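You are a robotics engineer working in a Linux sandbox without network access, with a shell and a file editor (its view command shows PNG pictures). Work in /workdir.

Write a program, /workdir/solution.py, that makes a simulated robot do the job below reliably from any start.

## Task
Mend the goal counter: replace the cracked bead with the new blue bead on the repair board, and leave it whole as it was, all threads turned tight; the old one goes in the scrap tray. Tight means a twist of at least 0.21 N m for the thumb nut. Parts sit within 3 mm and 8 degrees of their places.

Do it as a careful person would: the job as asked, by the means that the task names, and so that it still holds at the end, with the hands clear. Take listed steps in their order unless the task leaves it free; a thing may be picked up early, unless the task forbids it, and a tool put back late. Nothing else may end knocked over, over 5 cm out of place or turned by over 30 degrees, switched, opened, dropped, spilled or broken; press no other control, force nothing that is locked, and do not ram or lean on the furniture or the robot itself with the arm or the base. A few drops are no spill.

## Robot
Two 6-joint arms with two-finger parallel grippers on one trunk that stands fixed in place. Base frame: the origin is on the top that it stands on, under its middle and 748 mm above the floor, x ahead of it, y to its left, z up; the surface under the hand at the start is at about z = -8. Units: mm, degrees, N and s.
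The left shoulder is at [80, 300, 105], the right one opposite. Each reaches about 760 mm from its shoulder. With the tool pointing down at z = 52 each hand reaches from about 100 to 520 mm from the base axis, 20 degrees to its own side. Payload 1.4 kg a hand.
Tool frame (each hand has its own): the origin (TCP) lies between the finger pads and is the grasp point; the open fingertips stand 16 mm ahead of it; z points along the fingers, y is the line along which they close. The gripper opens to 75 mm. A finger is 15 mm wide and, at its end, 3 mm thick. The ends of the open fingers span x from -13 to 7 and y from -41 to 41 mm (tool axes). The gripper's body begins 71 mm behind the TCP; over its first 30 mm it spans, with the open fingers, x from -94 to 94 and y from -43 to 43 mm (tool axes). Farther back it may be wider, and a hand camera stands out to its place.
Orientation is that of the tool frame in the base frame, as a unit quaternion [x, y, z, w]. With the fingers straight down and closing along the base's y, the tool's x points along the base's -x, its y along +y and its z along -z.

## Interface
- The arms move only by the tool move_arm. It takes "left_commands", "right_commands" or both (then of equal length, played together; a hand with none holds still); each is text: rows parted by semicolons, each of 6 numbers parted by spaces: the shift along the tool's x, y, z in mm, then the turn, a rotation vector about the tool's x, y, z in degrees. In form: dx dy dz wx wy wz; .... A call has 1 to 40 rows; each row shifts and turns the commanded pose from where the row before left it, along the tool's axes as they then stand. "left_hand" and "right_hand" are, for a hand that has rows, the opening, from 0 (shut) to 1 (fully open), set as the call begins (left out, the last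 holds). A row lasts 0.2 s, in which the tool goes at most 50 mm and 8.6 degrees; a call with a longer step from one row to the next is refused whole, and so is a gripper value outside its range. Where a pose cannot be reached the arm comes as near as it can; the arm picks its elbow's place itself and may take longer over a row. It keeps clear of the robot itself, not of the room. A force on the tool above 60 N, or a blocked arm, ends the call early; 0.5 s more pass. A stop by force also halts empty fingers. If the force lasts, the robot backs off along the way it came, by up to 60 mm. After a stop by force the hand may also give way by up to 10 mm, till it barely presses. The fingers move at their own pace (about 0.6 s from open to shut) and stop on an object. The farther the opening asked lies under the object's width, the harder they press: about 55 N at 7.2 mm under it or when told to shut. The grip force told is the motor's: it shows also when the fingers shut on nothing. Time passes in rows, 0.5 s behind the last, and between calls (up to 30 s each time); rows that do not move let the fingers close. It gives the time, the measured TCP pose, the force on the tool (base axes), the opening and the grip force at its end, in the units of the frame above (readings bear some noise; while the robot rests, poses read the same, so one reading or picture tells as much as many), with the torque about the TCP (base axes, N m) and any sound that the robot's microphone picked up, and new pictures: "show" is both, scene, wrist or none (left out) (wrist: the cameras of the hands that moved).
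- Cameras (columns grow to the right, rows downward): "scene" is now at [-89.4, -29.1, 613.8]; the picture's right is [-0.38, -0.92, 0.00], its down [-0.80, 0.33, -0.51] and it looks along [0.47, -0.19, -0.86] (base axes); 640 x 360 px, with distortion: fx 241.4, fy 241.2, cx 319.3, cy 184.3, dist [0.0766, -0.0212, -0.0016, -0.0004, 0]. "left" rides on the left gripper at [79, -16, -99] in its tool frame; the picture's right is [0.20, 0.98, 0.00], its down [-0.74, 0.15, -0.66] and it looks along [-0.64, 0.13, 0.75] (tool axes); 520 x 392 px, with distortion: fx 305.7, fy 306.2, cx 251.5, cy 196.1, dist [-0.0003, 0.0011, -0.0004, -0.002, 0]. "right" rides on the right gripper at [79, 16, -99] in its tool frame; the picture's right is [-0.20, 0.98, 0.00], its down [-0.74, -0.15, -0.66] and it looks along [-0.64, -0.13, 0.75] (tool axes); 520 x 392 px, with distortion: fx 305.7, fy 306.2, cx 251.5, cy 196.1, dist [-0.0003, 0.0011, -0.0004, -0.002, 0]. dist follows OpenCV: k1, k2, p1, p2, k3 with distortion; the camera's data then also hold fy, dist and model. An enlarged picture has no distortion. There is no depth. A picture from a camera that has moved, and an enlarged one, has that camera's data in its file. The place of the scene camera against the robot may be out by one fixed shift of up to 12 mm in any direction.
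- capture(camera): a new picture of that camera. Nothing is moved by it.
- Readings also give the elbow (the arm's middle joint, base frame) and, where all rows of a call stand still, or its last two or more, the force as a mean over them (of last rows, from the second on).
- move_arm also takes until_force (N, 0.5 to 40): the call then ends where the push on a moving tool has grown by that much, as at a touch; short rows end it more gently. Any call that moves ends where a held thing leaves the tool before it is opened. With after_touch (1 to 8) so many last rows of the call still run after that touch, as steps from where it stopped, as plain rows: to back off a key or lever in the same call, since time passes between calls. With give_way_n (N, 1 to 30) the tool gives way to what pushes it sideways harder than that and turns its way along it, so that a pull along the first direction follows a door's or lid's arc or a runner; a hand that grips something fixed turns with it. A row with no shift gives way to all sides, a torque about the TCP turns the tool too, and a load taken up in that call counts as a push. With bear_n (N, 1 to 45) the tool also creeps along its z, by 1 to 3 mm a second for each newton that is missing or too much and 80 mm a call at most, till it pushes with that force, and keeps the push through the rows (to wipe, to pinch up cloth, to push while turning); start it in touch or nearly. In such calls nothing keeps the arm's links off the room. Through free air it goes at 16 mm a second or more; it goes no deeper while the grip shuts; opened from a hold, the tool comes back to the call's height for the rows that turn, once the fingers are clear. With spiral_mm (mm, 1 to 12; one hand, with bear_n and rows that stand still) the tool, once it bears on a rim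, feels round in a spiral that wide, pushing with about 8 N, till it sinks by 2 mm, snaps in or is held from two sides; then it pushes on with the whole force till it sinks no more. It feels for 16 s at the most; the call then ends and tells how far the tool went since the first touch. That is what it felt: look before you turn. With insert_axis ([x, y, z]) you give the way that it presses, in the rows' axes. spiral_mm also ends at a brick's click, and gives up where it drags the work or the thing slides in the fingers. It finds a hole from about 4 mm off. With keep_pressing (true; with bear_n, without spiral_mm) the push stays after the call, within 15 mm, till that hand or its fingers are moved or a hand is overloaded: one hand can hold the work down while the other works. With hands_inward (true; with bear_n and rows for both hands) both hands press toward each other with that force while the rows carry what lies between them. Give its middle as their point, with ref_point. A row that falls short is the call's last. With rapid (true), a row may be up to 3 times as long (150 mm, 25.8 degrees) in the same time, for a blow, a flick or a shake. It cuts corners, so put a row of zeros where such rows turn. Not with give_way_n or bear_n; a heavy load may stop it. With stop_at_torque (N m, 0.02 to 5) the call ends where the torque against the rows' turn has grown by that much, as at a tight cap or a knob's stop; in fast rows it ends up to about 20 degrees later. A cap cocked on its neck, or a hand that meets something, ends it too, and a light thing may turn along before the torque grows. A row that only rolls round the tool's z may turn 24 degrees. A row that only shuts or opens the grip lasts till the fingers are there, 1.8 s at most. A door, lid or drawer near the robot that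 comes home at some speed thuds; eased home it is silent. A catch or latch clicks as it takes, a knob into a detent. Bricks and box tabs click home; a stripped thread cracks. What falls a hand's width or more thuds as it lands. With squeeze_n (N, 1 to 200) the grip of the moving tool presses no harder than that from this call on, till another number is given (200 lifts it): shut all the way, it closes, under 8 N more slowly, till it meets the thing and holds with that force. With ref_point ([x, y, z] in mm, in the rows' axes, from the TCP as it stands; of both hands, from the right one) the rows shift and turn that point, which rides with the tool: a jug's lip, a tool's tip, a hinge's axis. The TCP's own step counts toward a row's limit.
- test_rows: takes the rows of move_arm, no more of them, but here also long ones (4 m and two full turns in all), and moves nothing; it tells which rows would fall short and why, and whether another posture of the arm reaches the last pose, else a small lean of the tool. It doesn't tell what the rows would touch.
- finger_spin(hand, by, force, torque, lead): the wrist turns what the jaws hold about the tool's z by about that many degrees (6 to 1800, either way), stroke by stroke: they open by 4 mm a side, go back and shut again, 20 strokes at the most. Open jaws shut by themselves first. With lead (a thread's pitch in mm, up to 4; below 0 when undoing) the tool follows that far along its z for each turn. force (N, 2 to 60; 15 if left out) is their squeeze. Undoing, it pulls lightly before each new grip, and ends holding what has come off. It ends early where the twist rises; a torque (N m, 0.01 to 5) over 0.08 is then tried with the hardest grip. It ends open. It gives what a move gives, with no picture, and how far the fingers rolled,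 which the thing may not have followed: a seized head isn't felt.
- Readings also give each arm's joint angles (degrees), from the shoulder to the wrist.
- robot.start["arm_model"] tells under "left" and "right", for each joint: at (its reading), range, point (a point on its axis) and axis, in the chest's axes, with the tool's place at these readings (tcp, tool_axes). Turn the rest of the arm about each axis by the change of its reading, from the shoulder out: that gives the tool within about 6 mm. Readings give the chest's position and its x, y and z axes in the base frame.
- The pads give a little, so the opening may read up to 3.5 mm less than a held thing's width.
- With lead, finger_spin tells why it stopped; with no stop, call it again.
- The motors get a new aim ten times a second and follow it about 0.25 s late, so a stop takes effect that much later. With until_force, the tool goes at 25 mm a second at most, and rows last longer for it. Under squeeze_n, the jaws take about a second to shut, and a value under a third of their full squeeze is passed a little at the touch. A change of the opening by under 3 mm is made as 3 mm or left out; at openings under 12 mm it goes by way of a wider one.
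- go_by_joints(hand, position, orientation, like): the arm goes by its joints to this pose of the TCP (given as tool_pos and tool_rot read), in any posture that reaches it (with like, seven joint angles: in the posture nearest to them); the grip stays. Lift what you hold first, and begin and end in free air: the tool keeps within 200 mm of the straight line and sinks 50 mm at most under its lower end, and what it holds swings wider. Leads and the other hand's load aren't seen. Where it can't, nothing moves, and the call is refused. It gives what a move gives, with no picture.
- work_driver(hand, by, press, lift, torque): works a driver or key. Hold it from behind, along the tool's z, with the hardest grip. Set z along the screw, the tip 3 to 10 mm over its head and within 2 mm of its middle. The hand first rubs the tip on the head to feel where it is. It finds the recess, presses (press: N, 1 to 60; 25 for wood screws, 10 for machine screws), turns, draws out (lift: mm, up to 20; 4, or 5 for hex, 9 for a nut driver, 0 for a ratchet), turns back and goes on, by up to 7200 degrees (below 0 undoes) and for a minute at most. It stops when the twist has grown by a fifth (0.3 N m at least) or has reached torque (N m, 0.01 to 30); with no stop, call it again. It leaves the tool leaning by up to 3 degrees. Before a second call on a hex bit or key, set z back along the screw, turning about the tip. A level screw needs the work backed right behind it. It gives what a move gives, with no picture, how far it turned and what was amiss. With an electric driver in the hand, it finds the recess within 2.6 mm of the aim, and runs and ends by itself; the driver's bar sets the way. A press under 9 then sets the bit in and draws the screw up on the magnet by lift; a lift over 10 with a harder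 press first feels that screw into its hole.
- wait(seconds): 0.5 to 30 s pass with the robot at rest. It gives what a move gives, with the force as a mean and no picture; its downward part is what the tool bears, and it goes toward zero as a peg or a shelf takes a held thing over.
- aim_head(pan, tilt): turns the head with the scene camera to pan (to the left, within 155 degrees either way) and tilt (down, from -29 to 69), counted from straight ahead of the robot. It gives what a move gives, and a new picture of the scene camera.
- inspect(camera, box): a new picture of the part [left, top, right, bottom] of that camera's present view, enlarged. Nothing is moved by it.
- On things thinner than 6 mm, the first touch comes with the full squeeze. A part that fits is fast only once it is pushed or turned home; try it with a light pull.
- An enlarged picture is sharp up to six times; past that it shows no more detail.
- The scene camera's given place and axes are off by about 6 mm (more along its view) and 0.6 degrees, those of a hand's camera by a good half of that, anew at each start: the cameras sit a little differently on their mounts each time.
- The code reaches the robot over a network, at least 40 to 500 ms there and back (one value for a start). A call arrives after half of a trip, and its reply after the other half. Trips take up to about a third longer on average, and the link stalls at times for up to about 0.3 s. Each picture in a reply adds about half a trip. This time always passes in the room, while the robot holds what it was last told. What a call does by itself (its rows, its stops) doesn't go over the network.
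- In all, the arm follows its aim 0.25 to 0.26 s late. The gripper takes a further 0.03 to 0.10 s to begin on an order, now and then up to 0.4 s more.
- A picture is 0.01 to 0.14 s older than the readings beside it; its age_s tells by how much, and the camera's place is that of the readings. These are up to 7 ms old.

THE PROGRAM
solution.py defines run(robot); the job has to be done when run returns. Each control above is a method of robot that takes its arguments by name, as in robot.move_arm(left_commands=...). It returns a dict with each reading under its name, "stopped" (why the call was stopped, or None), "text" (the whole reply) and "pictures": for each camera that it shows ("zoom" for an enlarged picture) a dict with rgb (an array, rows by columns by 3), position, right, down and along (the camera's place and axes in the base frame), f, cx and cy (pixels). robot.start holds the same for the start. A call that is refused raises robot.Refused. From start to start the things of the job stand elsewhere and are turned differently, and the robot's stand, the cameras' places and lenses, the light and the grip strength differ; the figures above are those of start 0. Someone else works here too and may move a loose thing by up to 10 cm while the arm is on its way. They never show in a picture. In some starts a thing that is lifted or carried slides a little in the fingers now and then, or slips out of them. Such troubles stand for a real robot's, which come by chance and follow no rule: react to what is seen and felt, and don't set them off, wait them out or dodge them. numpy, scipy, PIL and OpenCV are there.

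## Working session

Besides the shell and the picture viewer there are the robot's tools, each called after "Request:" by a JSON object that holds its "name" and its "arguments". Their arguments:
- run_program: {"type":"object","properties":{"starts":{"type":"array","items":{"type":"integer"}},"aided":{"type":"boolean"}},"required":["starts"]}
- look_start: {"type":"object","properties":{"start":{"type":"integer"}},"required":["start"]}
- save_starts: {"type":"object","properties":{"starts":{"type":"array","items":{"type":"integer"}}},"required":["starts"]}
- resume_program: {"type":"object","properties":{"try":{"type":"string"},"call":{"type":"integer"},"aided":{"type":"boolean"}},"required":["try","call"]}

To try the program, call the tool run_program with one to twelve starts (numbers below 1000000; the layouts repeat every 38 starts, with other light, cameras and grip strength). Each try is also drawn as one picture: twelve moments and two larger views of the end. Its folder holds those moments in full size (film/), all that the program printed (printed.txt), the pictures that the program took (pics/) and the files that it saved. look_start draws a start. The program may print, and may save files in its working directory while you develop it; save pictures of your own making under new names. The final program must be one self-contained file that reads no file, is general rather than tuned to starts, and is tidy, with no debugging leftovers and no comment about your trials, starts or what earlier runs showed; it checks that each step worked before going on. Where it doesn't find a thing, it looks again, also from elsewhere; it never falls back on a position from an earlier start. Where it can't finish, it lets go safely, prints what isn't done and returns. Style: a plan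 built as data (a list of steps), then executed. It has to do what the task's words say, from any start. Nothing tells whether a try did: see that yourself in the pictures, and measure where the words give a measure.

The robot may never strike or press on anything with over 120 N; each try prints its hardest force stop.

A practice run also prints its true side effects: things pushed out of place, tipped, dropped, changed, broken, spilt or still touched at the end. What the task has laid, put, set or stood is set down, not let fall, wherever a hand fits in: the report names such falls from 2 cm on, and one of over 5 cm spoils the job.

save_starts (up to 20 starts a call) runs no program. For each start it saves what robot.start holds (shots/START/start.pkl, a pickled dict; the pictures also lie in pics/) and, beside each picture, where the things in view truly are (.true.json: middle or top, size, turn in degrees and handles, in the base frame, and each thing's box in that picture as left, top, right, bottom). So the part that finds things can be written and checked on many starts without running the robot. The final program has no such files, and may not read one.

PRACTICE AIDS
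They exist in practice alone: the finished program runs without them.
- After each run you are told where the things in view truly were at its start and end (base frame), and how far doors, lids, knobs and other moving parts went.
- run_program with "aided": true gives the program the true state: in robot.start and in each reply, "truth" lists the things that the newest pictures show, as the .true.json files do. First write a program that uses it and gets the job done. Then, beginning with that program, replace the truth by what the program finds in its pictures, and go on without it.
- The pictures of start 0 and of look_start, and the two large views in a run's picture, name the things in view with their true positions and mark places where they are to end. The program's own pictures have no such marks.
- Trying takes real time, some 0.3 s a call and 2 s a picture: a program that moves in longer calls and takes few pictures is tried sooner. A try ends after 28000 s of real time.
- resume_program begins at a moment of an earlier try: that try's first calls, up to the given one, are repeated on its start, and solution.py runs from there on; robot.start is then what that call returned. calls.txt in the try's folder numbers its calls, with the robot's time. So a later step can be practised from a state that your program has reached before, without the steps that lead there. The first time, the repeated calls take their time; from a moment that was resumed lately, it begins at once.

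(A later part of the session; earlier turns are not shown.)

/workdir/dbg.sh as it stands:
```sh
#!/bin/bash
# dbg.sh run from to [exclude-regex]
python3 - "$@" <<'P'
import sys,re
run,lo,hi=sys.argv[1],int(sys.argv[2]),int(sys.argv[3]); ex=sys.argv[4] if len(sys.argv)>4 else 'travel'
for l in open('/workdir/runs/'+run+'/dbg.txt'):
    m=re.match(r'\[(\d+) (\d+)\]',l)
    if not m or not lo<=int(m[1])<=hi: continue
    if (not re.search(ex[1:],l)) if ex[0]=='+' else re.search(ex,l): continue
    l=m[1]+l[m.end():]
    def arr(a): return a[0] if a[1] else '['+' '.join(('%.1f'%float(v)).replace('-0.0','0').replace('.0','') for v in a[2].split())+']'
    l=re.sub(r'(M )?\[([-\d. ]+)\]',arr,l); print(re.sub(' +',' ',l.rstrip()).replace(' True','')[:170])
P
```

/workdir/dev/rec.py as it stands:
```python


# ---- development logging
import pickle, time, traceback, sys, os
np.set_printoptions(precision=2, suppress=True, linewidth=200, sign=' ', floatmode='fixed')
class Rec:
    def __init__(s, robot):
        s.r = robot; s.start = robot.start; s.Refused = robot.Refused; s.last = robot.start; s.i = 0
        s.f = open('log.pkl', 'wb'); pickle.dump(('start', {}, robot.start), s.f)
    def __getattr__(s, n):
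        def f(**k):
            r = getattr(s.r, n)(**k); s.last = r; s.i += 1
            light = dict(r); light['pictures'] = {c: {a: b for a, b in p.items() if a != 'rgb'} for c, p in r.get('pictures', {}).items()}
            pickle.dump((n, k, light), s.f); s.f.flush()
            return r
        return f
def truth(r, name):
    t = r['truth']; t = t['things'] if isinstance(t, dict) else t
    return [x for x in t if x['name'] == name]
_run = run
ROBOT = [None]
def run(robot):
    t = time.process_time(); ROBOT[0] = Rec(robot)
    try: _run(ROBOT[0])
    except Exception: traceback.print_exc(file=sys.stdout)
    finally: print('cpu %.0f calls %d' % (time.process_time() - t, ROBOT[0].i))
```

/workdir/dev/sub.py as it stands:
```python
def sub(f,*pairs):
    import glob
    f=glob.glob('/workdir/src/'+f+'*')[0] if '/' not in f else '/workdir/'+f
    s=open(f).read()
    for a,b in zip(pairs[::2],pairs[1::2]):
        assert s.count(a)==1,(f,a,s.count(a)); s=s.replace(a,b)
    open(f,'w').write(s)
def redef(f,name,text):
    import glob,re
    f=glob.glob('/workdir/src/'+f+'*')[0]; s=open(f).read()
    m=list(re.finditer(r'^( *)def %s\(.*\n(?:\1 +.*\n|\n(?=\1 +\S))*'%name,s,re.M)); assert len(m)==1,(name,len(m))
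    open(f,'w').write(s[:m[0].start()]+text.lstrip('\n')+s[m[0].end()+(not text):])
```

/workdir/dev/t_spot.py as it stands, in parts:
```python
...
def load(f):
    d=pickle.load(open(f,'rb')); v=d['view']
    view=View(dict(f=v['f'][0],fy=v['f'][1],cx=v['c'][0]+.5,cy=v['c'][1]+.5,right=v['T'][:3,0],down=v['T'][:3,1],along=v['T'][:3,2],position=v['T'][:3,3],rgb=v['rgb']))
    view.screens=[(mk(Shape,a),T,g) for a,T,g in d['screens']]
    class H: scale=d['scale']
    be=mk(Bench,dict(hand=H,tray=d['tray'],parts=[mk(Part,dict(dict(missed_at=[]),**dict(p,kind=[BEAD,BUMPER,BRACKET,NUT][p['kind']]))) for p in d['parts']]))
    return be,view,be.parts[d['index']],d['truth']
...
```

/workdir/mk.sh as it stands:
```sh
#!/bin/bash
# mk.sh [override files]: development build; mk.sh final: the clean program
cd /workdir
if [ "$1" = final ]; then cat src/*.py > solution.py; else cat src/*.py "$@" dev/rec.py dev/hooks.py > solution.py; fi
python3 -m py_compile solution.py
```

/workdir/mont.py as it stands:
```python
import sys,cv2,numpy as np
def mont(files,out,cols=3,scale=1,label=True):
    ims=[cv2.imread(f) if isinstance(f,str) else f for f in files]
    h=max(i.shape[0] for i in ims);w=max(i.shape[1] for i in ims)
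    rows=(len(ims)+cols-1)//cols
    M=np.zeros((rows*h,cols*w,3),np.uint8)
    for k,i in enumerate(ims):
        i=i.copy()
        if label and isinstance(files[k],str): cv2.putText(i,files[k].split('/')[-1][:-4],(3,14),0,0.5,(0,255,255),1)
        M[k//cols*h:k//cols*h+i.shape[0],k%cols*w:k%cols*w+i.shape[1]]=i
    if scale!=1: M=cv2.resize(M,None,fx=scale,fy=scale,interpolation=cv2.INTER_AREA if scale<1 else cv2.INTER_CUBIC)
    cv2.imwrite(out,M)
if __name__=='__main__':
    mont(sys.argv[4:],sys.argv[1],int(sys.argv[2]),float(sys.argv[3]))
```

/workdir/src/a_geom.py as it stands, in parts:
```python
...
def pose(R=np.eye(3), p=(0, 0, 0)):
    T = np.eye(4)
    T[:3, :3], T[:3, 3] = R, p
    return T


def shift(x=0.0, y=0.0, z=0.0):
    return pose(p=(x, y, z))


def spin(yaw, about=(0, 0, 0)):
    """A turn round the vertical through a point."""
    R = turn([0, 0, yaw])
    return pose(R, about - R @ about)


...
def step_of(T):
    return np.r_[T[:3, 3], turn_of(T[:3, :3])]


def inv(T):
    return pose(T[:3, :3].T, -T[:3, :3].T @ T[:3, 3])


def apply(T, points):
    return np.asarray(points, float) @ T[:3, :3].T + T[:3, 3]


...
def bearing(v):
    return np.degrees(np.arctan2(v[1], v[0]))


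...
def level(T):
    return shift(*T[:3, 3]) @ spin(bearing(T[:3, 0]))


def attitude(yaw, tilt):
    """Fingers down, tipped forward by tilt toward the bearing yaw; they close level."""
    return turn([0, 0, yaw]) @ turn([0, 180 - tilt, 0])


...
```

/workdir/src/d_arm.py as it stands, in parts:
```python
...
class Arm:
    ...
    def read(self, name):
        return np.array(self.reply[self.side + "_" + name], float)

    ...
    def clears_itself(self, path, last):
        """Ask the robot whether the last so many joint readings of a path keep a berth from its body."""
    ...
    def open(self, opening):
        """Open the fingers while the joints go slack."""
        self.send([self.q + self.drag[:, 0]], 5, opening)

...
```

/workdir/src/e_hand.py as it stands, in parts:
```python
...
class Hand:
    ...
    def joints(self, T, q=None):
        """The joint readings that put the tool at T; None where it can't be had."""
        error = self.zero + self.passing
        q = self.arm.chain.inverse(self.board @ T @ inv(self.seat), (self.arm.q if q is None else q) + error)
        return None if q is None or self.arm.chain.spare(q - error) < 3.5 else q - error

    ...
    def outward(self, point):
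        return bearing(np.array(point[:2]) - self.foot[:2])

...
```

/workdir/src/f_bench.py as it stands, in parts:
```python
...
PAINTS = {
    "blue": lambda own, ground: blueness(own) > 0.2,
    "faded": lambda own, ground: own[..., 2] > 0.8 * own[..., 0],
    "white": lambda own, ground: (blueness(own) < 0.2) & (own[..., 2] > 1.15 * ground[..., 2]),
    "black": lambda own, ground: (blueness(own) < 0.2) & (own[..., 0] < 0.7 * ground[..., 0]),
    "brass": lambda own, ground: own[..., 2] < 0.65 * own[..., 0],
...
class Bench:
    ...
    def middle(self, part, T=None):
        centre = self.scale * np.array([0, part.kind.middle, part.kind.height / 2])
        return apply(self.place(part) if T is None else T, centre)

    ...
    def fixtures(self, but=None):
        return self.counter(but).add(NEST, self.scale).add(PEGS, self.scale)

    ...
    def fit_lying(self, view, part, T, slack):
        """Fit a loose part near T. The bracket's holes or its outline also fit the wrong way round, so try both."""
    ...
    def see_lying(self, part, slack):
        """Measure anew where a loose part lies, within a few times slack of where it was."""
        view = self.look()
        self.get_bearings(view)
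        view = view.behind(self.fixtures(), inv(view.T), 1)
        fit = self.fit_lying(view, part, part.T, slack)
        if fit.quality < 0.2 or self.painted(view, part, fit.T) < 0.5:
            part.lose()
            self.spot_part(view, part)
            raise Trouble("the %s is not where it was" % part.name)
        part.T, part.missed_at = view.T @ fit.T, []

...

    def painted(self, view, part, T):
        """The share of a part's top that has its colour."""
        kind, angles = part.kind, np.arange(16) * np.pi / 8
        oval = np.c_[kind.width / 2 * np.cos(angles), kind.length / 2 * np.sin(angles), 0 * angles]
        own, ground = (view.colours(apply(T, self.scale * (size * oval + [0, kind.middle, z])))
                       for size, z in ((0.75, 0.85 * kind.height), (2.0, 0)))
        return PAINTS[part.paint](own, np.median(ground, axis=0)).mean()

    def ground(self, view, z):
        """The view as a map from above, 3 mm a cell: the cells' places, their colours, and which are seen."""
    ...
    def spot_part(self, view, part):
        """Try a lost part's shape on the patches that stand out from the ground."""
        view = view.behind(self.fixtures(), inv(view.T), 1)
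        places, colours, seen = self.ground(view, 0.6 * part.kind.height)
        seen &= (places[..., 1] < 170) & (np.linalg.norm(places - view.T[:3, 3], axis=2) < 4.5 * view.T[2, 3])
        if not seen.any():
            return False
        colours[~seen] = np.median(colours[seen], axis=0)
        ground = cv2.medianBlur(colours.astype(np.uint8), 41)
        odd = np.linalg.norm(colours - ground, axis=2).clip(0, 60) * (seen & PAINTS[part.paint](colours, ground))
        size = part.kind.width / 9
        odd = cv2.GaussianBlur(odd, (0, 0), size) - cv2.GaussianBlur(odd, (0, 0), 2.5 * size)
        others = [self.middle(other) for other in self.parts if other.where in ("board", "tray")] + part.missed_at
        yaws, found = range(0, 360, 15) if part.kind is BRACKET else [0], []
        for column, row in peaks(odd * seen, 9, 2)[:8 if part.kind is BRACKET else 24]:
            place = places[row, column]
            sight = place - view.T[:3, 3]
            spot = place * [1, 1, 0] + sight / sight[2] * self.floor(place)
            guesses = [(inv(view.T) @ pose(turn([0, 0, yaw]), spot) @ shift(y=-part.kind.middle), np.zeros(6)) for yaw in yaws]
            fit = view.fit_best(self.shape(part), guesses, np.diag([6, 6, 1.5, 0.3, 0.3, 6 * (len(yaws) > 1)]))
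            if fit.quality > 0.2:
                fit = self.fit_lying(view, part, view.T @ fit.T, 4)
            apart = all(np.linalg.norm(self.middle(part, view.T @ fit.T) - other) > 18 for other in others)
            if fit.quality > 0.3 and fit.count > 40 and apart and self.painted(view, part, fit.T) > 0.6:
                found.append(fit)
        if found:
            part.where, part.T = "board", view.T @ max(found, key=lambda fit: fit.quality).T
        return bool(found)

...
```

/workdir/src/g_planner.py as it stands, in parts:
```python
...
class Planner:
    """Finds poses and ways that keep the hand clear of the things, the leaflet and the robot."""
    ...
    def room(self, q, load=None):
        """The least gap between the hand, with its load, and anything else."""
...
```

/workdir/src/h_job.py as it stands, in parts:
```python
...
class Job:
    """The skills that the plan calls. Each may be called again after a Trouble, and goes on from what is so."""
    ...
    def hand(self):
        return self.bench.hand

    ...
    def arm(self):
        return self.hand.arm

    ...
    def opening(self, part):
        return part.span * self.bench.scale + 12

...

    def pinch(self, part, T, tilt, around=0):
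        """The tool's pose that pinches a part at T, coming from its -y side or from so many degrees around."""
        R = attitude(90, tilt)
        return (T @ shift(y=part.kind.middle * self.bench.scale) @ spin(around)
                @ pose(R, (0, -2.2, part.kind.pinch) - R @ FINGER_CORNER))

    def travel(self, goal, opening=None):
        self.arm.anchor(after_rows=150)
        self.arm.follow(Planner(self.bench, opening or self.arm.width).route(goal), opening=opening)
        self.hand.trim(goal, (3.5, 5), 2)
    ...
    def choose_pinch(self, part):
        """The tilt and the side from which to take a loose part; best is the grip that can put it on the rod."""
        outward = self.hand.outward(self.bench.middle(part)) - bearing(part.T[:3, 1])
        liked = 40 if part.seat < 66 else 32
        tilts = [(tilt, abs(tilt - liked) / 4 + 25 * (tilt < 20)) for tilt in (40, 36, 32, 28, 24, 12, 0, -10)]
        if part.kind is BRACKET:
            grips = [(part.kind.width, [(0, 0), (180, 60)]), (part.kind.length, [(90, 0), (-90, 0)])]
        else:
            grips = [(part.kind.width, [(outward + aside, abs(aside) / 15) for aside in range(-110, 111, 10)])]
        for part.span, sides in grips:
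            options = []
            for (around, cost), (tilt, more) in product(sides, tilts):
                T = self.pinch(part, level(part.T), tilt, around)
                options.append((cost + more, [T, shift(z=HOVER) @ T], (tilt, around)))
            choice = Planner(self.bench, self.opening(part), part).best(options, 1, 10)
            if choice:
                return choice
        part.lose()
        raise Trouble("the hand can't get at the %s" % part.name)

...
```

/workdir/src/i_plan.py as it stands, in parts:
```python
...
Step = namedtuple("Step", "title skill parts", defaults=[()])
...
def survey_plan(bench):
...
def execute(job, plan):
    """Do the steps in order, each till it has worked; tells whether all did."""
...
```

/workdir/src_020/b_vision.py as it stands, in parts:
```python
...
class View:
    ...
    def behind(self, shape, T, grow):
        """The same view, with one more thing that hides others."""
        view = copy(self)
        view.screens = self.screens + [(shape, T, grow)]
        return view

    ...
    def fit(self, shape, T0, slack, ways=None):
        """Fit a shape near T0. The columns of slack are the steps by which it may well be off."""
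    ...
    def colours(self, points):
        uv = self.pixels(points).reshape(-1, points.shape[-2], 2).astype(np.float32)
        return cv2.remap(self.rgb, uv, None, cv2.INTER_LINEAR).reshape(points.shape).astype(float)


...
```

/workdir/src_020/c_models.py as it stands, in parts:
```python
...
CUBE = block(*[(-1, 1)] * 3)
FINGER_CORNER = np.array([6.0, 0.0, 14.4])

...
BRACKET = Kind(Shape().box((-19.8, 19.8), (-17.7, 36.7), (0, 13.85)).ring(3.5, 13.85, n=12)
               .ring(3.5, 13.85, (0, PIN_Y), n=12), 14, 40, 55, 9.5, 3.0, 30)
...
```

```bash
cd /workdir && grep -n "def fit_lying" src/f_bench.py && cat > /tmp/t.py <<'EOF'
__name__='x'; exec(open('/workdir/dev/t_spot.py').read())
Q=[]
for f in sorted(glob.glob('/workdir/spots2/*.pkl')):
    be,view,part,truth=load(f)
    if part.where=='lost': continue
    v=view.behind(be.fixtures(),inv(view.T),1); ft=be.fit_lying(v,part,shift(3,-3)@part.T,4); p=be.painted(v,part,ft.T)
    d=step_of(inv(part.T)@v.T@ft.T)
    Q.append((part.name,ft.quality,ft.count,p))
    if ft.quality<0.31 or p<0.8 or abs(d).max()>2:
        kind=part.kind; angles=np.arange(16) * np.pi / 8
        oval = np.c_[kind.width / 2 * np.cos(angles), kind.length / 2 * np.sin(angles), 0 * angles]
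        own, ground = (np.median(view.colours(apply(ft.T, be.scale * (size * oval + [0, kind.middle, z]))),axis=0) for size, z in ((0.75, 0.85 * kind.height), (2.0, 0)))
        print(os.path.basename(f),part.name,'q%.2f n%d p%.2f'%(ft.quality,ft.count,p),d,own,ground)
for n in sorted({q[0] for q in Q}):
    a=np.array([q[1:] for q in Q if q[0]==n]); print(n,len(a),np.percentile(a,[0,10,50],axis=0).round(2).T.tolist())
EOF
python3 /tmp/t.py
```

```text
212:    def fit_lying(self, view, part, T, slack):
023_start0_273.pkl new bead q0.43 n124 p0.62 [-0.17 -0.13  0.10 -0.01 -0.02  0.00] [  47.00   61.00  120.50] [ 121.50   92.50   62.00]
023_start26_300.pkl new bead q0.34 n112 p0.44 [ 0.08  0.04 -0.04  0.01 -0.02 -0.00] [  96.50  129.00  187.50] [ 155.00  141.50   94.50]
023_start29_253.pkl blue bead q0.50 n123 p0.56 [ 0.02 -0.19  0.15 -0.01 -0.00  0.00] [  99.50  109.50  152.00] [ 177.00  124.00   82.50]
blue bead 19 [[0.35, 0.39, 0.48], [121.0, 122.0, 123.0], [0.56, 0.86, 1.0]]
bumper 19 [[0.33, 0.34, 0.36], [88.0, 88.0, 89.0], [1.0, 1.0, 1.0]]
cracked bead 11 [[0.37, 0.38, 0.42], [122.0, 124.0, 124.0], [1.0, 1.0, 1.0]]
end bracket 18 [[0.48, 0.57, 0.64], [112.0, 112.0, 113.0], [0.88, 1.0, 1.0]]
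new bead 35 [[0.34, 0.36, 0.43], [112.0, 123.0, 124.0], [0.44, 0.88, 0.88]]
thumb nut 19 [[0.33, 0.36, 0.44], [97.0, 97.0, 98.0], [1.0, 1.0, 1.0]]
white bead 19 [[0.46, 0.48, 0.51], [121.0, 122.0, 123.0], [1.0, 1.0, 1.0]]
```

```bash
cd /workdir && cat > /tmp/e.py <<'EOF'
exec(open('dev/sub.py').read())
redef('f','painted','''
    def painted(self, view, part, T):
        """The share of a part that has its colour: of its top or, as that may glare, of its lower half."""
        kind, angles = part.kind, np.arange(16) * np.pi / 8
        oval = np.c_[kind.width / 2 * np.cos(angles), kind.length / 2 * np.sin(angles), 0 * angles]
        top, low, ground = (view.colours(apply(T, self.scale * (size * oval + [0, kind.middle, share * kind.height])))
                            for size, share in ((0.75, 0.85), (0.75, 0.4), (2.0, 0)))
        return max(PAINTS[part.paint](own, np.median(ground, axis=0)).mean() for own in (top, low))
''')
sub('f','''            if fit.quality > 0.3 and fit.count > 40 and apart and self.painted(view, part, fit.T) > 0.6:
''','''            clear = fit.quality > (0.42 if part.kind is BRACKET else 0.28) and fit.count > 55
            if clear and apart and self.painted(view, part, fit.T) > 0.6:
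''','self.painted(view, part, fit.T) < 0.5','self.painted(view, part, fit.T) < 0.35')
sub('dev/mc.py',"        n+=1\n","        n+=1; part.where='board'; part.missed_at=[]\n")
EOF
python3 /tmp/e.py; python3 /tmp/t.py | tail -9; python3 dev/t_spot.py | cut -c1-100; (python3 dev/mc.py 1 3 5 8 9 10 11 12 13 > /tmp/a0 & python3 dev/mc.py 15 17 19 20 22 25 28 31 33 > /tmp/a1; wait); cat /tmp/a0 /tmp/a1
```

```text
023_start26_300.pkl new bead q0.34 n112 p0.69 [ 0.08  0.04 -0.04  0.01 -0.02 -0.00] [  96.50  129.00  187.50] [ 155.00  141.50   94.50]
023_start29_253.pkl blue bead q0.50 n123 p0.69 [ 0.02 -0.19  0.15 -0.01 -0.00  0.00] [  99.50  109.50  152.00] [ 177.00  124.00   82.50]
blue bead 19 [[0.35, 0.39, 0.48], [121.0, 122.0, 123.0], [0.69, 0.92, 1.0]]
bumper 19 [[0.33, 0.34, 0.36], [88.0, 88.0, 89.0], [1.0, 1.0, 1.0]]
cracked bead 11 [[0.37, 0.38, 0.42], [122.0, 124.0, 124.0], [1.0, 1.0, 1.0]]
end bracket 18 [[0.48, 0.57, 0.64], [112.0, 112.0, 113.0], [1.0, 1.0, 1.0]]
new bead 35 [[0.34, 0.36, 0.43], [112.0, 123.0, 124.0], [0.69, 1.0, 1.0]]
thumb nut 19 [[0.33, 0.36, 0.44], [97.0, 97.0, 98.0], [1.0, 1.0, 1.0]]
white bead 19 [[0.46, 0.48, 0.51], [121.0, 122.0, 123.0], [1.0, 1.0, 1.0]]
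019_start0_110.pkl end bracket False  true [] 1.9s
019_start0_111.pkl end bracket False  true [] 2.5s
019_start0_112.pkl end bracket False  true [] 1.5s
019_start0_115.pkl end bracket False  true [] 2.4s
019_start0_116.pkl end bracket False  true [([-65.0, -8.0, 6.0], 18)] 2.5s
019_start0_117.pkl end bracket True (array([-65.00,  -8.00,   7.00]), 18) true [([-65.0, -8.0, 6.0],
019_start12_220.pkl blue bead True (array([-125.00,  109.00,    8.00]), 0) true [([-125.0, 109.0, 7.
019_start7_221.pkl blue bead True (array([-222.00,    2.00,    8.00]), 0) true [([-221.0, 2.0, 7.0],
019_start9_138.pkl white bead False  true [([-115.0, 21.0, 7.0], 18), ([167.0, 70.0, 7.0], 23)] 0.2s
019_start9_139.pkl white bead True (array([ 166.00,   71.00,    7.00]), 0) true [([-115.0, 21.0, 7.0
020_start16_80.pkl thumb nut True (array([-114.00,   28.00,    7.00]), 0) true [([-114.0, 26.0, 7.0]
020_start19_216.pkl white bead True (array([-99.00, -22.00,   7.00]), 0) true [([-98.0, -22.0, 6.0],
020_start20_101.pkl thumb nut True (array([ 88.00,  26.00,   7.00]), 0) true [([88.0, 27.0, 7.0], -7
023_start18_280.pkl white bead True (array([-121.00,   86.00,    7.00]), 0) true [([-120.0, 84.0, 7.
023_start25_353.pkl end bracket True (array([  48.00,  106.00,    7.00]), -18) true [([48.0, 106.0, 
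[(('blue bead', 'ok'), 72), (('bumper', 'ok'), 36), (('end bracket', 'awkward'), 15), (('end bracket', 'fail'), 1), (('end bracket', 'ok'), 90), (('new bead', 'ok'), 36), (('thumb nut', 'ok'), 36)]
13 end bracket [89.0, 146.0] gap 70 reach 454
[(('blue bead', 'awkward'), 1), (('blue bead', 'ok'), 71), (('bumper', 'ok'), 36), (('end bracket', 'awkward'), 18), (('end bracket', 'fail'), 2), (('end bracket', 'ok'), 81), (('new bead', 'awkward'), 1), (('new bead', 'ok'), 35), (('thumb nut', 'ok'), 36)]
28 end bracket [-3.0, 128.0] gap 43 reach 364
28 end bracket [16.0, 93.0] gap 8 reach 325
```

```bash
cd /workdir && cat dev/o_self.py; cat > dev/o_near.py <<'EOF'


def run(robot):
    job = Job(robot); be = job.bench
    execute(job, survey_plan(be)); part = be.new_bead; hand, arm = job.hand, job.arm
    print('reach %.0f' % np.hypot(*(be.middle(part) - hand.foot)[:2]), apply(hand.board, be.middle(part)), arm.chain.limits.round().tolist())
    pl = Planner(be, job.opening(part), part); out = hand.outward(be.middle(part)) - bearing(part.T[:3, 1]); why = {}
    with open('probe.txt', 'w') as f:
      for tilt in (40, 32, 24, 12, 0, -10, -20):
        line = []
        for aside in range(-140, 141, 20):
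            T = job.pinch(part, level(part.T), tilt, out + aside); q = hand.joints(T)
            if q is None: line.append('   -   '); continue
            ok = ''
            for arm.berth in (0, 5):
                if arm.clears_itself([*np.linspace(arm.q, q, 8)[1:]], 1): ok += '+'
                else:
                    t = robot.last['text']; t = t[t.rfind(': ') + 2:][:60]; ok += why.setdefault(t, chr(97 + len(why))); break
            line.append('%4.0f%-3s' % (pl.room(q), ok))
        print('%3d' % tilt, *line, file=f)
      print(why, file=f)
    arm.berth = 5
    execute(job, [Step('take', Job.set_aside, [part]), Step('back', Job.stand_back)])
EOF
./mk.sh dev/o_near.py
```

```text
def run(robot):
    import re
    rng = np.random.default_rng(int(abs(robot.start['left_tool_pos'][0])*10)); out = []
    arms = [Arm(robot, s) for s in ('left', 'right')]
    for a in arms: a.rise()
    for n in range(160):
        arm = arms[n % 2]; foot = arm.chain.points[0]; sg = np.sign(foot[1])
        if n % 8 < 6:
            b = rng.uniform(-75, 60) * sg; centre = foot * [1, 1, 0]; r0 = 260
            yaw = b + rng.uniform(-80, 80)
        else:
            b = rng.uniform(-20, 80) * sg; centre = np.array([-20., 0, 0]); r0 = 220
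            yaw = -60 * sg + rng.uniform(-80, 80)
        tilt = rng.uniform(5, 48); z = rng.choice([15, 15, 45, 100, 170])
        d = turn([0, 0, b]) @ [1, 0, 0]
        poses = [pose(attitude(yaw, tilt), centre + d * (r0 - 5 * i) + [0, 0, z]) for i in range(40)]
        rows = [step_of(inv(a) @ c) for a, c in zip([arm.aim] + poses, poses)]
        try: r = robot.test_rows(**{arm.side + '_commands': "; ".join(" ".join("%.3f" % v for v in row) for row in rows)})
        except robot.Refused as e: print('refused', e); continue
        out.append((arm.side, poses, r['text']))
        if n < 3: print(r['text'][:600])
    pickle.dump(out, open('self.pkl', 'wb'))
```

Request:
{"name": "run_program", "arguments": {"starts": [16,6,0], "aided": true}}

```text
start 16: the program ran to its end; ended at 99 s after 188 calls; force stops 0; side effects: none; picture: runs/024_start16/film.png
truly, at the start (base frame, mm): blue bead middle [320.0, -206.0, 43.0], turned -43.0 degrees; blue bead middle [320.0, -206.0, 58.0], turned -43.0 degrees; blue bead middle [159.0, -227.0, 11.0], turned 174.0 degrees; blue bead middle [321.0, -206.0, 87.0], turned -42.0 degrees; white bead middle [321.0, -206.0, 102.0], turned -42.0 degrees; rubber bumper middle [320.0, -206.0, 114.0], turned -40.0 degrees; end bracket middle [327.0, -199.0, 147.0], turned -46.0 degrees; thumb nut middle [320.0, -206.0, 161.0], turned -46.0 degrees; cracked bead middle [320.0, -206.0, 73.0], turned -43.0 degrees; scrap top [406.0, -339.0, 8.0], turned -46.0 degrees; scrap tray middle [406.0, -339.0, 15.0], turned -46.0 degrees; counter frame middle [326.0, -200.0, 86.0], turned -46.0 degrees; repair board middle [320.0, -206.0, 10.0], turned -46.0 degrees; goal counter leaflet middle [515.0, -18.0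, 127.0], turned -46.0 degrees; linen napkin middle [697.0, -566.0, 11.0], its own corners [[703.0, -541.0, -5.0], [783.0, -600.0, -2.0], [794.0, -581.0, 16.0], [614.0, -462.0, -5.0]], 28% lying open
truly, at the end (base frame, mm): rubber bumper middle [320.0, -206.0, 32.0], turned -43.0 degrees; blue bead middle [320.0, -206.0, 43.0], turned -43.0 degrees; blue bead middle [320.0, -206.0, 58.0], turned -43.0 degrees; blue bead middle [247.0, -87.0, 11.0], turned -136.0 degrees; blue bead middle [321.0, -206.0, 87.0], turned -42.0 degrees; white bead middle [321.0, -206.0, 102.0], turned -42.0 degrees; rubber bumper middle [320.0, -206.0, 113.0], turned -40.0 degrees; end bracket middle [327.0, -199.0, 147.0], turned -46.0 degrees; thumb nut middle [320.0, -206.0, 161.0], turned -46.0 degrees; cracked bead middle [320.0, -206.0, 72.0], turned -43.0 degrees; scrap top [406.0, -339.0, 8.0], turned -46.0 degrees; counter frame middle [326.0, -200.0, 86.0], turned -46.0 degrees; scrap tray middle [406.0, -339.0, 15.0], turned -46.0 degrees; repair board middle [320.0, -206.0, 10.0], turned -46.0 degrees; goal counter leaflet middle [515.0, -18.0, 127.0], turned -46.0 degrees
reach 116 [ 149.01 -224.89   17.39] [[-148.0, 173.0], [-88.0, 118.0], [2.0, 175.0], [-88.0, 88.0], [2.0, 178.0], [-118.0, 118.0]]
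cpu 9 calls 188

start 6: the program ran to its end; ended at 91 s after 207 calls; force stops 0; side effects: none; picture: runs/024_start6/film.png
truly, at the start (base frame, mm): blue bead middle [279.0, 278.0, 40.0], turned -90.0 degrees; blue bead middle [279.0, 278.0, 52.0], turned -90.0 degrees; blue bead middle [279.0, 278.0, 79.0], turned -91.0 degrees; white bead middle [279.0, 278.0, 92.0], turned -91.0 degrees; rubber bumper middle [279.0, 278.0, 102.0], turned -91.0 degrees; end bracket middle [287.0, 277.0, 132.0], turned -92.0 degrees; thumb nut middle [279.0, 278.0, 144.0], turned -92.0 degrees; cracked bead middle [279.0, 278.0, 66.0], turned -91.0 degrees; scrap top [246.0, 140.0, 8.0], turned -92.0 degrees; guest tray leaflet middle [528.0, -280.0, 129.0], turned -92.0 degrees; counter frame middle [286.0, 278.0, 78.0], turned -92.0 degrees; goal counter leaflet middle [546.0, 256.0, 129.0], turned -93.0 degrees; linen napkin middle [282.0, -243.0, 13.0], its own corners [[304.0, -229.0, -3.0], [317.0, -327.0, -1.0], [338.0, -322.0, 17.0], [299.0, -110.0, -3.0]], 28% lying open; repair board middle [279.0, 278.0, 10.0], turned -92.0 degrees; scrap tray middle [246.0, 140.0, 15.0], turned -92.0 degrees
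truly, at the end (base frame, mm): blue bead middle [279.0, 278.0, 40.0], turned -90.0 degrees; blue bead middle [279.0, 278.0, 52.0], turned -90.0 degrees; blue bead middle [348.0, 164.0, 11.0], turned -7.0 degrees; blue bead middle [279.0, 278.0, 79.0], turned -91.0 degrees; white bead middle [279.0, 278.0, 92.0], turned -91.0 degrees; rubber bumper middle [279.0, 278.0, 102.0], turned -91.0 degrees; end bracket middle [287.0, 277.0, 132.0], turned -92.0 degrees; thumb nut middle [279.0, 278.0, 144.0], turned -92.0 degrees; cracked bead middle [279.0, 278.0, 66.0], turned -91.0 degrees; scrap top [246.0, 140.0, 8.0], turned -92.0 degrees; counter frame middle [286.0, 278.0, 78.0], turned -92.0 degrees; linen napkin middle [282.0, -243.0, 13.0], its own corners [[304.0, -229.0, -3.0], [317.0, -327.0, -1.0], [338.0, -322.0, 17.0], [299.0, -110.0, -3.0]], 28% lying open; guest tray leaflet middle [528.0, -280.0, 129.0], turned -92.0 degrees; repair board middle [279.0, 278.0, 10.0], turned -92.0 degrees; goal counter leaflet middle [546.0, 256.0, 129.0], turned -93.0 degrees; scrap tray middle [246.0, 140.0, 15.0], turned -92.0 degrees
reach 142 [ 170.03  390.02   13.65] [[-148.0, 173.0], [-88.0, 118.0], [2.0, 175.0], [-88.0, 88.0], [2.0, 178.0], [-118.0, 118.0]]
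cpu 12 calls 207

start 0: the program ran to its end; ended at 112 s after 192 calls; force stops 0; side effects: none; picture: runs/024_start0/film.png
truly, at the start (base frame, mm): blue bead middle [323.0, -203.0, 37.0], turned -43.0 degrees; blue bead middle [323.0, -203.0, 50.0], turned -43.0 degrees; blue bead middle [157.0, -182.0, 7.0], turned 107.0 degrees; blue bead middle [323.0, -203.0, 77.0], turned -43.0 degrees; white bead middle [323.0, -203.0, 90.0], turned -43.0 degrees; rubber bumper middle [323.0, -203.0, 101.0], turned -43.0 degrees; end bracket middle [329.0, -196.0, 131.0], turned -43.0 degrees; thumb nut middle [323.0, -203.0, 144.0], turned -43.0 degrees; cracked bead middle [323.0, -203.0, 63.0], turned -43.0 degrees; scrap top [409.0, -321.0, 5.0], turned -43.0 degrees; scrap tray middle [409.0, -321.0, 12.0], turned -43.0 degrees; counter frame middle [328.0, -197.0, 76.0], turned -43.0 degrees; repair board middle [323.0, -203.0, 6.0], turned -43.0 degrees; goal counter leaflet middle [500.0, -11.0, 125.0], turned -44.0 degrees; linen napkin middle [720.0, -541.0, 9.0], its own corners [[724.0, -515.0, -7.0], [807.0, -569.0, -5.0], [817.0, -550.0, 13.0], [631.0, -441.0, -7.0]], 28% lying open
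truly, at the end (base frame, mm): rubber bumper middle [323.0, -203.0, 26.0], turned -43.0 degrees; blue bead middle [323.0, -203.0, 37.0], turned -43.0 degrees; blue bead middle [323.0, -203.0, 50.0], turned -43.0 degrees; blue bead middle [325.0, -292.0, 7.0], turned 114.0 degrees; blue bead middle [323.0, -203.0, 77.0], turned -43.0 degrees; white bead middle [323.0, -203.0, 90.0], turned -43.0 degrees; rubber bumper middle [323.0, -203.0, 101.0], turned -43.0 degrees; end bracket middle [329.0, -196.0, 131.0], turned -43.0 degrees; thumb nut middle [323.0, -203.0, 144.0], turned -43.0 degrees; cracked bead middle [323.0, -203.0, 63.0], turned -43.0 degrees; scrap top [409.0, -321.0, 5.0], turned -43.0 degrees; counter frame middle [328.0, -197.0, 76.0], turned -43.0 degrees; scrap tray middle [409.0, -321.0, 12.0], turned -43.0 degrees; repair board middle [323.0, -203.0, 6.0], turned -43.0 degrees; goal counter leaflet middle [500.0, -11.0, 125.0], turned -44.0 degrees
reach 167 [ 178.62 -181.96    6.55] [[-148.0, 173.0], [-88.0, 118.0], [2.0, 175.0], [-88.0, 88.0], [2.0, 178.0], [-118.0, 118.0]]
cpu 10 calls 192
```

```bash
cd /workdir && cat runs/024_start16/probe.txt; ./dbg.sh 024_start16 0 200 "not clear" | tail -28 | cut -c1-170;  ./dbg.sh 024_start6 0 220 "not clear" | grep -A14 pick_up | cut -c1-170
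```

```text
 40    -       -       -       -      18a     18b    -17c    -40d    -40e    -10f     18g      -       -       -       -   
 32    -       -       -      28h     26i     17j    -18k    -46l    -44m    -12n     24o     26p      -       -       -   
 24    -       -       -      28m     26q     14+r   -21s    -54t    -50u    -17v     19w     26x      -       -       -   
 12    -       -      24y     27m     25z      9++   -25{    -61|    -60}    -24~     10     25     27      -       -   
  0    -      30     24     27     21++    10++   -19+t   -44v    -48    -25      4     24     27     24      -   
-10   42     29     25     27+f     9++     8++    -7++   -25    -30    -17      2     24     27     25     29  
-20   39     27     25     27++    -1++   -22++   -21++   -10++   -16f    -11f      2     18     27     25     27  
{"the arm would meet the robot's body; short by 35.0 mm and 6.": 'a', "the arm would meet the robot's body; short by 4.0 mm and 0.0": 'b', "the arm would meet the robot's body; short by 21.0 mm and 1.": 'c', "the arm would meet the robot's body; short by 35.0 mm and 4.": 'd', "the arm would meet the robot's body; short by 28.0 mm and 5.": 'e', "the arm would meet the robot's body; short by 4.0 mm and 1.0": 'f', "the arm would meet the robot's body; short by 46.0 mm and 14": 'g', "the arm would meet the robot's body; short by 15.0 mm and 2.": 'h', "the arm would meet the robot's body; short by 34.0 mm and 3.": 'i', "the arm would meet the robot's body; short by 27.0 mm and 1.": 'j', "the arm would meet the robot's body; short by 17.0 mm and 1.": 'k', "the arm would meet the robot's body; short by 23.0 mm and 3.": 'l', "the arm would meet the robot's body; short by 19.0 mm and 3.": 'm', "the arm would meet the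 robot's body; short by 24.0 mm and 5.": 'n', "the arm would meet the robot's body; short by 42.0 mm and 12": 'o', "the arm would meet the robot's body; short by 18.0 mm and 6.": 'p', "the arm would meet the robot's body; short by 27.0 mm and 2.": 'q', "the arm would meet the robot's body; short by 15.0 mm and 0.": 'r', "the arm would meet the robot's body; short by 5.0 mm and 0.0": 's', "the arm would meet the robot's body; short by 8.0 mm and 1.0": 't', "the arm would meet the robot's body; short by 6.0 mm and 1.0": 'u', "the arm would meet the robot's body; short by 3.0 mm and 1.0": 'v', "the arm would meet the robot's body; short by 32.0 mm and 9.": 'w', "the arm would meet the robot's body; short by 21.0 mm and 7.": 'x', "the arm would meet the robot's body; short by 16.0 mm and 3.": 'y', "the arm would meet the robot's body; short by 9.0 mm and 1.0": 'z', "the arm would meet the robot's body; short by 31.0 mm and 3.": '{', "the arm would meet the robot's body; short by 32.0 mm and 5.": '|', "the arm would meet the robot's body; short by 34.0 mm and 7.": '}', "the arm would meet the robot's body; short by 49.0 mm and 12": '~', "the arm would meet the robot's body; short by 9.0 mm and 3.0": '\x7f', "the arm would meet the robot's body; short by 20.0 mm and 7.": '\x80', "the arm would meet the robot's body; short by 20.0 mm and 8.": '\x81', "the arm would meet the robot's body; short by 34.0 mm and 9.": '\x82', "the arm would meet the robot's body; short by 19.0 mm and 4.": '\x83', "the arm would meet the robot's body; short by 9.0 mm and 2.0": '\x84', "the arm would meet the robot's body; short by 8.0 mm and 2.0": '\x85', "the arm would meet the robot's body; short by 42.0 mm and 11": '\x86', "the arm would meet the robot's body; short by 7.0 mm and 2.0": '\x87', "the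 arm would meet the robot's body; short by 12.0 mm and 4.": '\x88', "the arm would meet the robot's body; short by 21.0 mm and 10": '\x89', "the arm would meet the robot's body; short by 36.0 mm and 18": '\x8a', "the arm would meet the robot's body; short by 14.0 mm and 5.": '\x8b', "the arm would meet the robot's body; short by 38.0 mm and 11": '\x8c', "the arm would meet the robot's body; short by 19.0 mm and 5.": '\x8d', "the arm would meet the robot's body; short by 25.0 mm and 5.": '\x8e', "the arm would meet the robot's body; short by 31.0 mm and 8.": '\x8f', "the arm would meet the robot's body; short by 25.0 mm and 7.": '\x90', "the arm would meet the robot's body; short by 8.0 mm and 3.0": '\x91', "the arm would meet the robot's body; short by 16.0 mm and 7.": '\x92', "the arm would meet the robot's body; short by 27.0 mm and 13": '\x93', "the arm would meet the robot's body; short by 35.0 mm and 19": '\x94', "the arm would meet the robot's body; short by 16.0 mm and 9.": '\x95', "the arm would meet the robot's body; short by 22.0 mm and 8.": '\x96', "the arm would meet the robot's body; short by 40.0 mm and 13": '\x97', "the arm would meet the robot's body; short by 12.0 mm and 3.": '\x98', "the arm would meet the robot's body; short by 19.0 mm and 8.": '\x99', "the arm would meet the robot's body; short by 30.0 mm and 17": '\x9a', "the arm would meet the robot's body; short by 6.0 mm and 3.0": '\x9b', "the arm would meet the robot's body; short by 22.0 mm and 14": '\x9c'}
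23 locate q0.41/735 d [0.7 1.4 -0.9] s1.040 [-59.8 -62.7 107.3] y47 t12
26 travel [2.1 -85 130] y91 t12 miss [-0.6 -1.3 -2.4] w 75.00
27 locate q0.41/730 d [0.1 0.1 0.3] s1.041 [1.6 -86.2 127.9] y92 t12
27 == read_beads
28 locate q0.42/730 d [0 0.1 -0.1] s1.041 [1.7 -86.1 127.8] y92 t12
28 beads ['blue bead', 'blue bead', 'cracked bead', 'blue bead', 'white bead']
30 travel [72.4 -56.9 280.8] y46 t40 miss [-0.6 0 -1.5] w 75.00
30 == find_tray
31 tray False
32 tray [153 -33 0 0 0 0]
33 spot new bead [-98.4 -128.5 -0.2 0 0 0]
126 == pick_up new bead
171 travel [-97.9 -128 48] y46 t12 miss [1.2 2.5 1.5] w 38.90
172 locate q0.26/322 d [0.2 -0.1 0.3] s1.041 [-96.5 -125.6 49.8] y46 t13
172 lying new bead q0.49/124 [-96.1 -130.3 0 0 0 0] d [2.2 -1.8 0.2]
173 glide [-95.7 -129.9 18.1] y46 t12 miss [-0.4 0 -0.1] F [-0.6 1 1.7] w 38.90
174 grip 25 w 25.70 f 24.00
175 glide [-96 -129.9 47.8] y46 t12 miss [0.5 0 0.1] F [0.1 -0.9 -2.2] w 25.70
175 == park new bead
180 trim n1 [0.8 -0.8 -0.3]
180 travel [-135.6 31.6 47.8] y96 t12 miss [0.7 -0.8 -0.3] w 25.70
181 held new bead q0.47/95 d [-0.1 0.2 0.3 0.4 0 0] at [-134.8 30.6 30 0.4 0 6.2]
181 locate q0.35/144 d [0.8 -1.5 0.6] s1.044 [-134.1 29.3 48] y96 t11
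182 glide [-135.5 31.5 14.5] y96 t11 miss [-1.2 -1.6 3.7] F [0.1 -0.5 4] w 25.70
184 glide [-136.8 30.7 47.2] y97 t11 miss [0.3 -0.7 -3.4] F [0.1 -0.9 -0.6] w 38.70
185 locate q0.36/118 d [-0.2 -0.2 0] s1.044 [-136.7 29.8 43.9] y97 t10
185 lying new bead q0.46/123 [-136.7 29.6 0.8 0.1 0 6.5] d [-0.2 0.1 0]
188 travel [72.1 -58.2 284.5] y46 t41 miss [-2 1.1 3.6] w 38.70
170 == pick_up new bead
192 travel [-105.9 -118.8 48.6] y172 t24 miss [1 0.1 0.9] w 36.00
193 locate q0.36/107 d [1.3 1.1 0.8] s0.929 [-103.6 -117.5 50.3] y171 t24
193 lying new bead q0.54/119 [-107 -117 0 -0.1 0 0] d [1.5 1.4 -0.2]
194 glide [-104.4 -117.3 18.4] y172 t24 miss [-0.3 0.9 -0.9] F [0 0.6 0.8] w 36.00
195 grip 25 w 22.90 f 21.40
196 glide [-105.3 -117.5 47.1] y172 t24 miss [0 1.1 -0.6] F [-0.5 0.6 -1.3] w 22.90
196 == park new bead
200 trim n1 [-0.5 -0.3 0.3]
200 travel [110.5 72.8 47.1] y67 t24 miss [-0.5 -0.3 0.2] w 22.60
201 held new bead q0.41/94 d [-0.1 0.2 0.1 -0.5 0 0] at [110.9 74.2 30.3 -0.4 -0.2 -23]
201 locate False q0.50/45 d [-0.3 -0.1 -0.2] s0.929 [109.6 72.3 47.1] y67 t24
202 glide [110.5 72.4 13.9] y67 t24 miss [0.7 -0.5 3] F [0.3 0.1 3.8] w 22.60
204 glide [111.3 72.8 46.9] y67 t24 miss [-1.4 -0.2 -4.5] F [-1.2 0 -0.5] w 35.70
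205 locate False q0.53/49 d [0 0 0] s0.929 [109.9 72.5 42.5] y67 t23
```

```bash
cd /workdir && cat > /tmp/e.py <<'EOF'
exec(open('dev/sub.py').read())
redef('h','pinch','''
    def pinch(self, part, T, tilt, around=0):
        """The tool's pose that pinches a part at T, coming from its -y side or from so many degrees around."""
        R = attitude(90, tilt)
        corners = FINGER_CORNERS @ R.T
        back = corners[0, 1] + 2.2 if tilt > 15 else corners[:, 1].mean()
        return (T @ shift(y=part.kind.middle * self.bench.scale) @ spin(around)
                @ pose(R, (0, -back, part.kind.pinch - corners[:, 2].min())))
''')
sub('h','(40, 36, 32, 28, 24, 12, 0, -10)]','(40, 36, 32, 28, 24, 12, 0, -10, -20)]')
sub('c','FINGER_CORNER = np.array([6.0, 0.0, 14.4])','FINGER_CORNERS = np.array([(6.0, 0.0, 14.4), (-5.0, 0.0, 14.4)])')
EOF
python3 /tmp/e.py; grep -n "FINGER_CORNER\b" src/*.py dev/hooks.py; ./mk.sh; (python3 dev/mock.py q 0 7 16 21 24 > /tmp/a0 & python3 dev/mock.py q 33 34 35 36 37 > /tmp/a1; wait); cut -c1-150 /tmp/a0 /tmp/a1; df -h . | tail -1
```

```text
0 r True r281 o63 st47 t818 cpu5 sw130 sw130 dr:0,28/14 dr:0,28/4 dr:0,28/6 dr:0,28/6 dr:0,40/6 ch:40,-36/16 wa:0,0/6 wa:0,0/5 wa:0,0/5 wa:0,0/4 wa:0,
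7 l True r320 o52 st33 t862 cpu5 sw110 sw110 dr:0,28/15 dr:0,28/4 dr:0,28/6 dr:0,36/5 dr:0,48/6 ch:40,-52/10 wa:0,9/4 wa:0,3/4 wa:0,0/5 wa:0,0/4 wa:0,
16 r True r276 o66 st39 t853 cpu5 sw110 sw110 dr:0,28/15 dr:0,28/4 dr:0,28/6 dr:0,32/4 dr:0,44/5 ch:40,-48/13 wa:0,6/5 wa:0,0/4 wa:0,0/5 wa:0,0/4 wa:0
21 l True r269 o88 st28 t816 cpu5 sw130 sw130 dr:0,28/14 dr:0,28/4 dr:0,28/6 dr:0,28/6 dr:0,36/4 ch:40,-0/17 wa:0,0/6 wa:0,0/5 wa:0,0/5 wa:0,0/4 wa:0,
24 l True r330 o69 st74 t813 cpu4 sw130 sw130 dr:0,28/14 dr:0,28/4 dr:0,28/6 dr:0,28/6 dr:0,36/5 ch:40,-15/16 wa:0,0/6 wa:0,0/5 wa:0,0/5 wa:0,0/4 wa:0
33 r True r344 o115 st82 t815 cpu4 sw130 sw130 dr:0,28/14 dr:0,28/4 dr:0,28/6 dr:0,28/6 dr:0,36/4 ch:36,12/10 wa:0,0/3 wa:0,0/5 wa:0,0/5 wa:0,0/4 wa:0
34 l True r287 o71 st29 t810 cpu5 sw130 sw130 dr:0,28/14 dr:0,28/4 dr:0,28/6 dr:0,28/6 dr:0,36/4 ch:40,33/17 wa:0,0/6 wa:0,0/5 wa:0,0/5 wa:0,0/4 wa:0,
35 l True r369 o56 st82 t828 cpu5 sw120 sw120 dr:0,28/14 dr:0,28/4 dr:0,28/6 dr:0,28/6 dr:0,40/6 ch:40,-94/12 wa:0,0/6 wa:0,0/5 wa:0,0/5 wa:0,0/4 wa:0
36 l True r292 o70 st19 t828 cpu5 sw120 sw120 dr:0,28/15 dr:0,28/4 dr:0,28/6 dr:0,32/4 dr:0,44/5 ch:40,-37/17 wa:0,6/5 wa:0,0/4 wa:0,0/6 wa:0,0/4 wa:0
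37 l True r342 o41 st8 t825 cpu5 sw130 sw130 dr:0,28/14 dr:0,28/4 dr:0,28/6 dr:0,28/6 dr:0,36/5 ch:40,-67/9 wa:0,0/5 wa:0,0/5 wa:0,0/5 wa:0,0/4 wa:0,0
/dev/vda        252G  4.2G   77G   6% /
```

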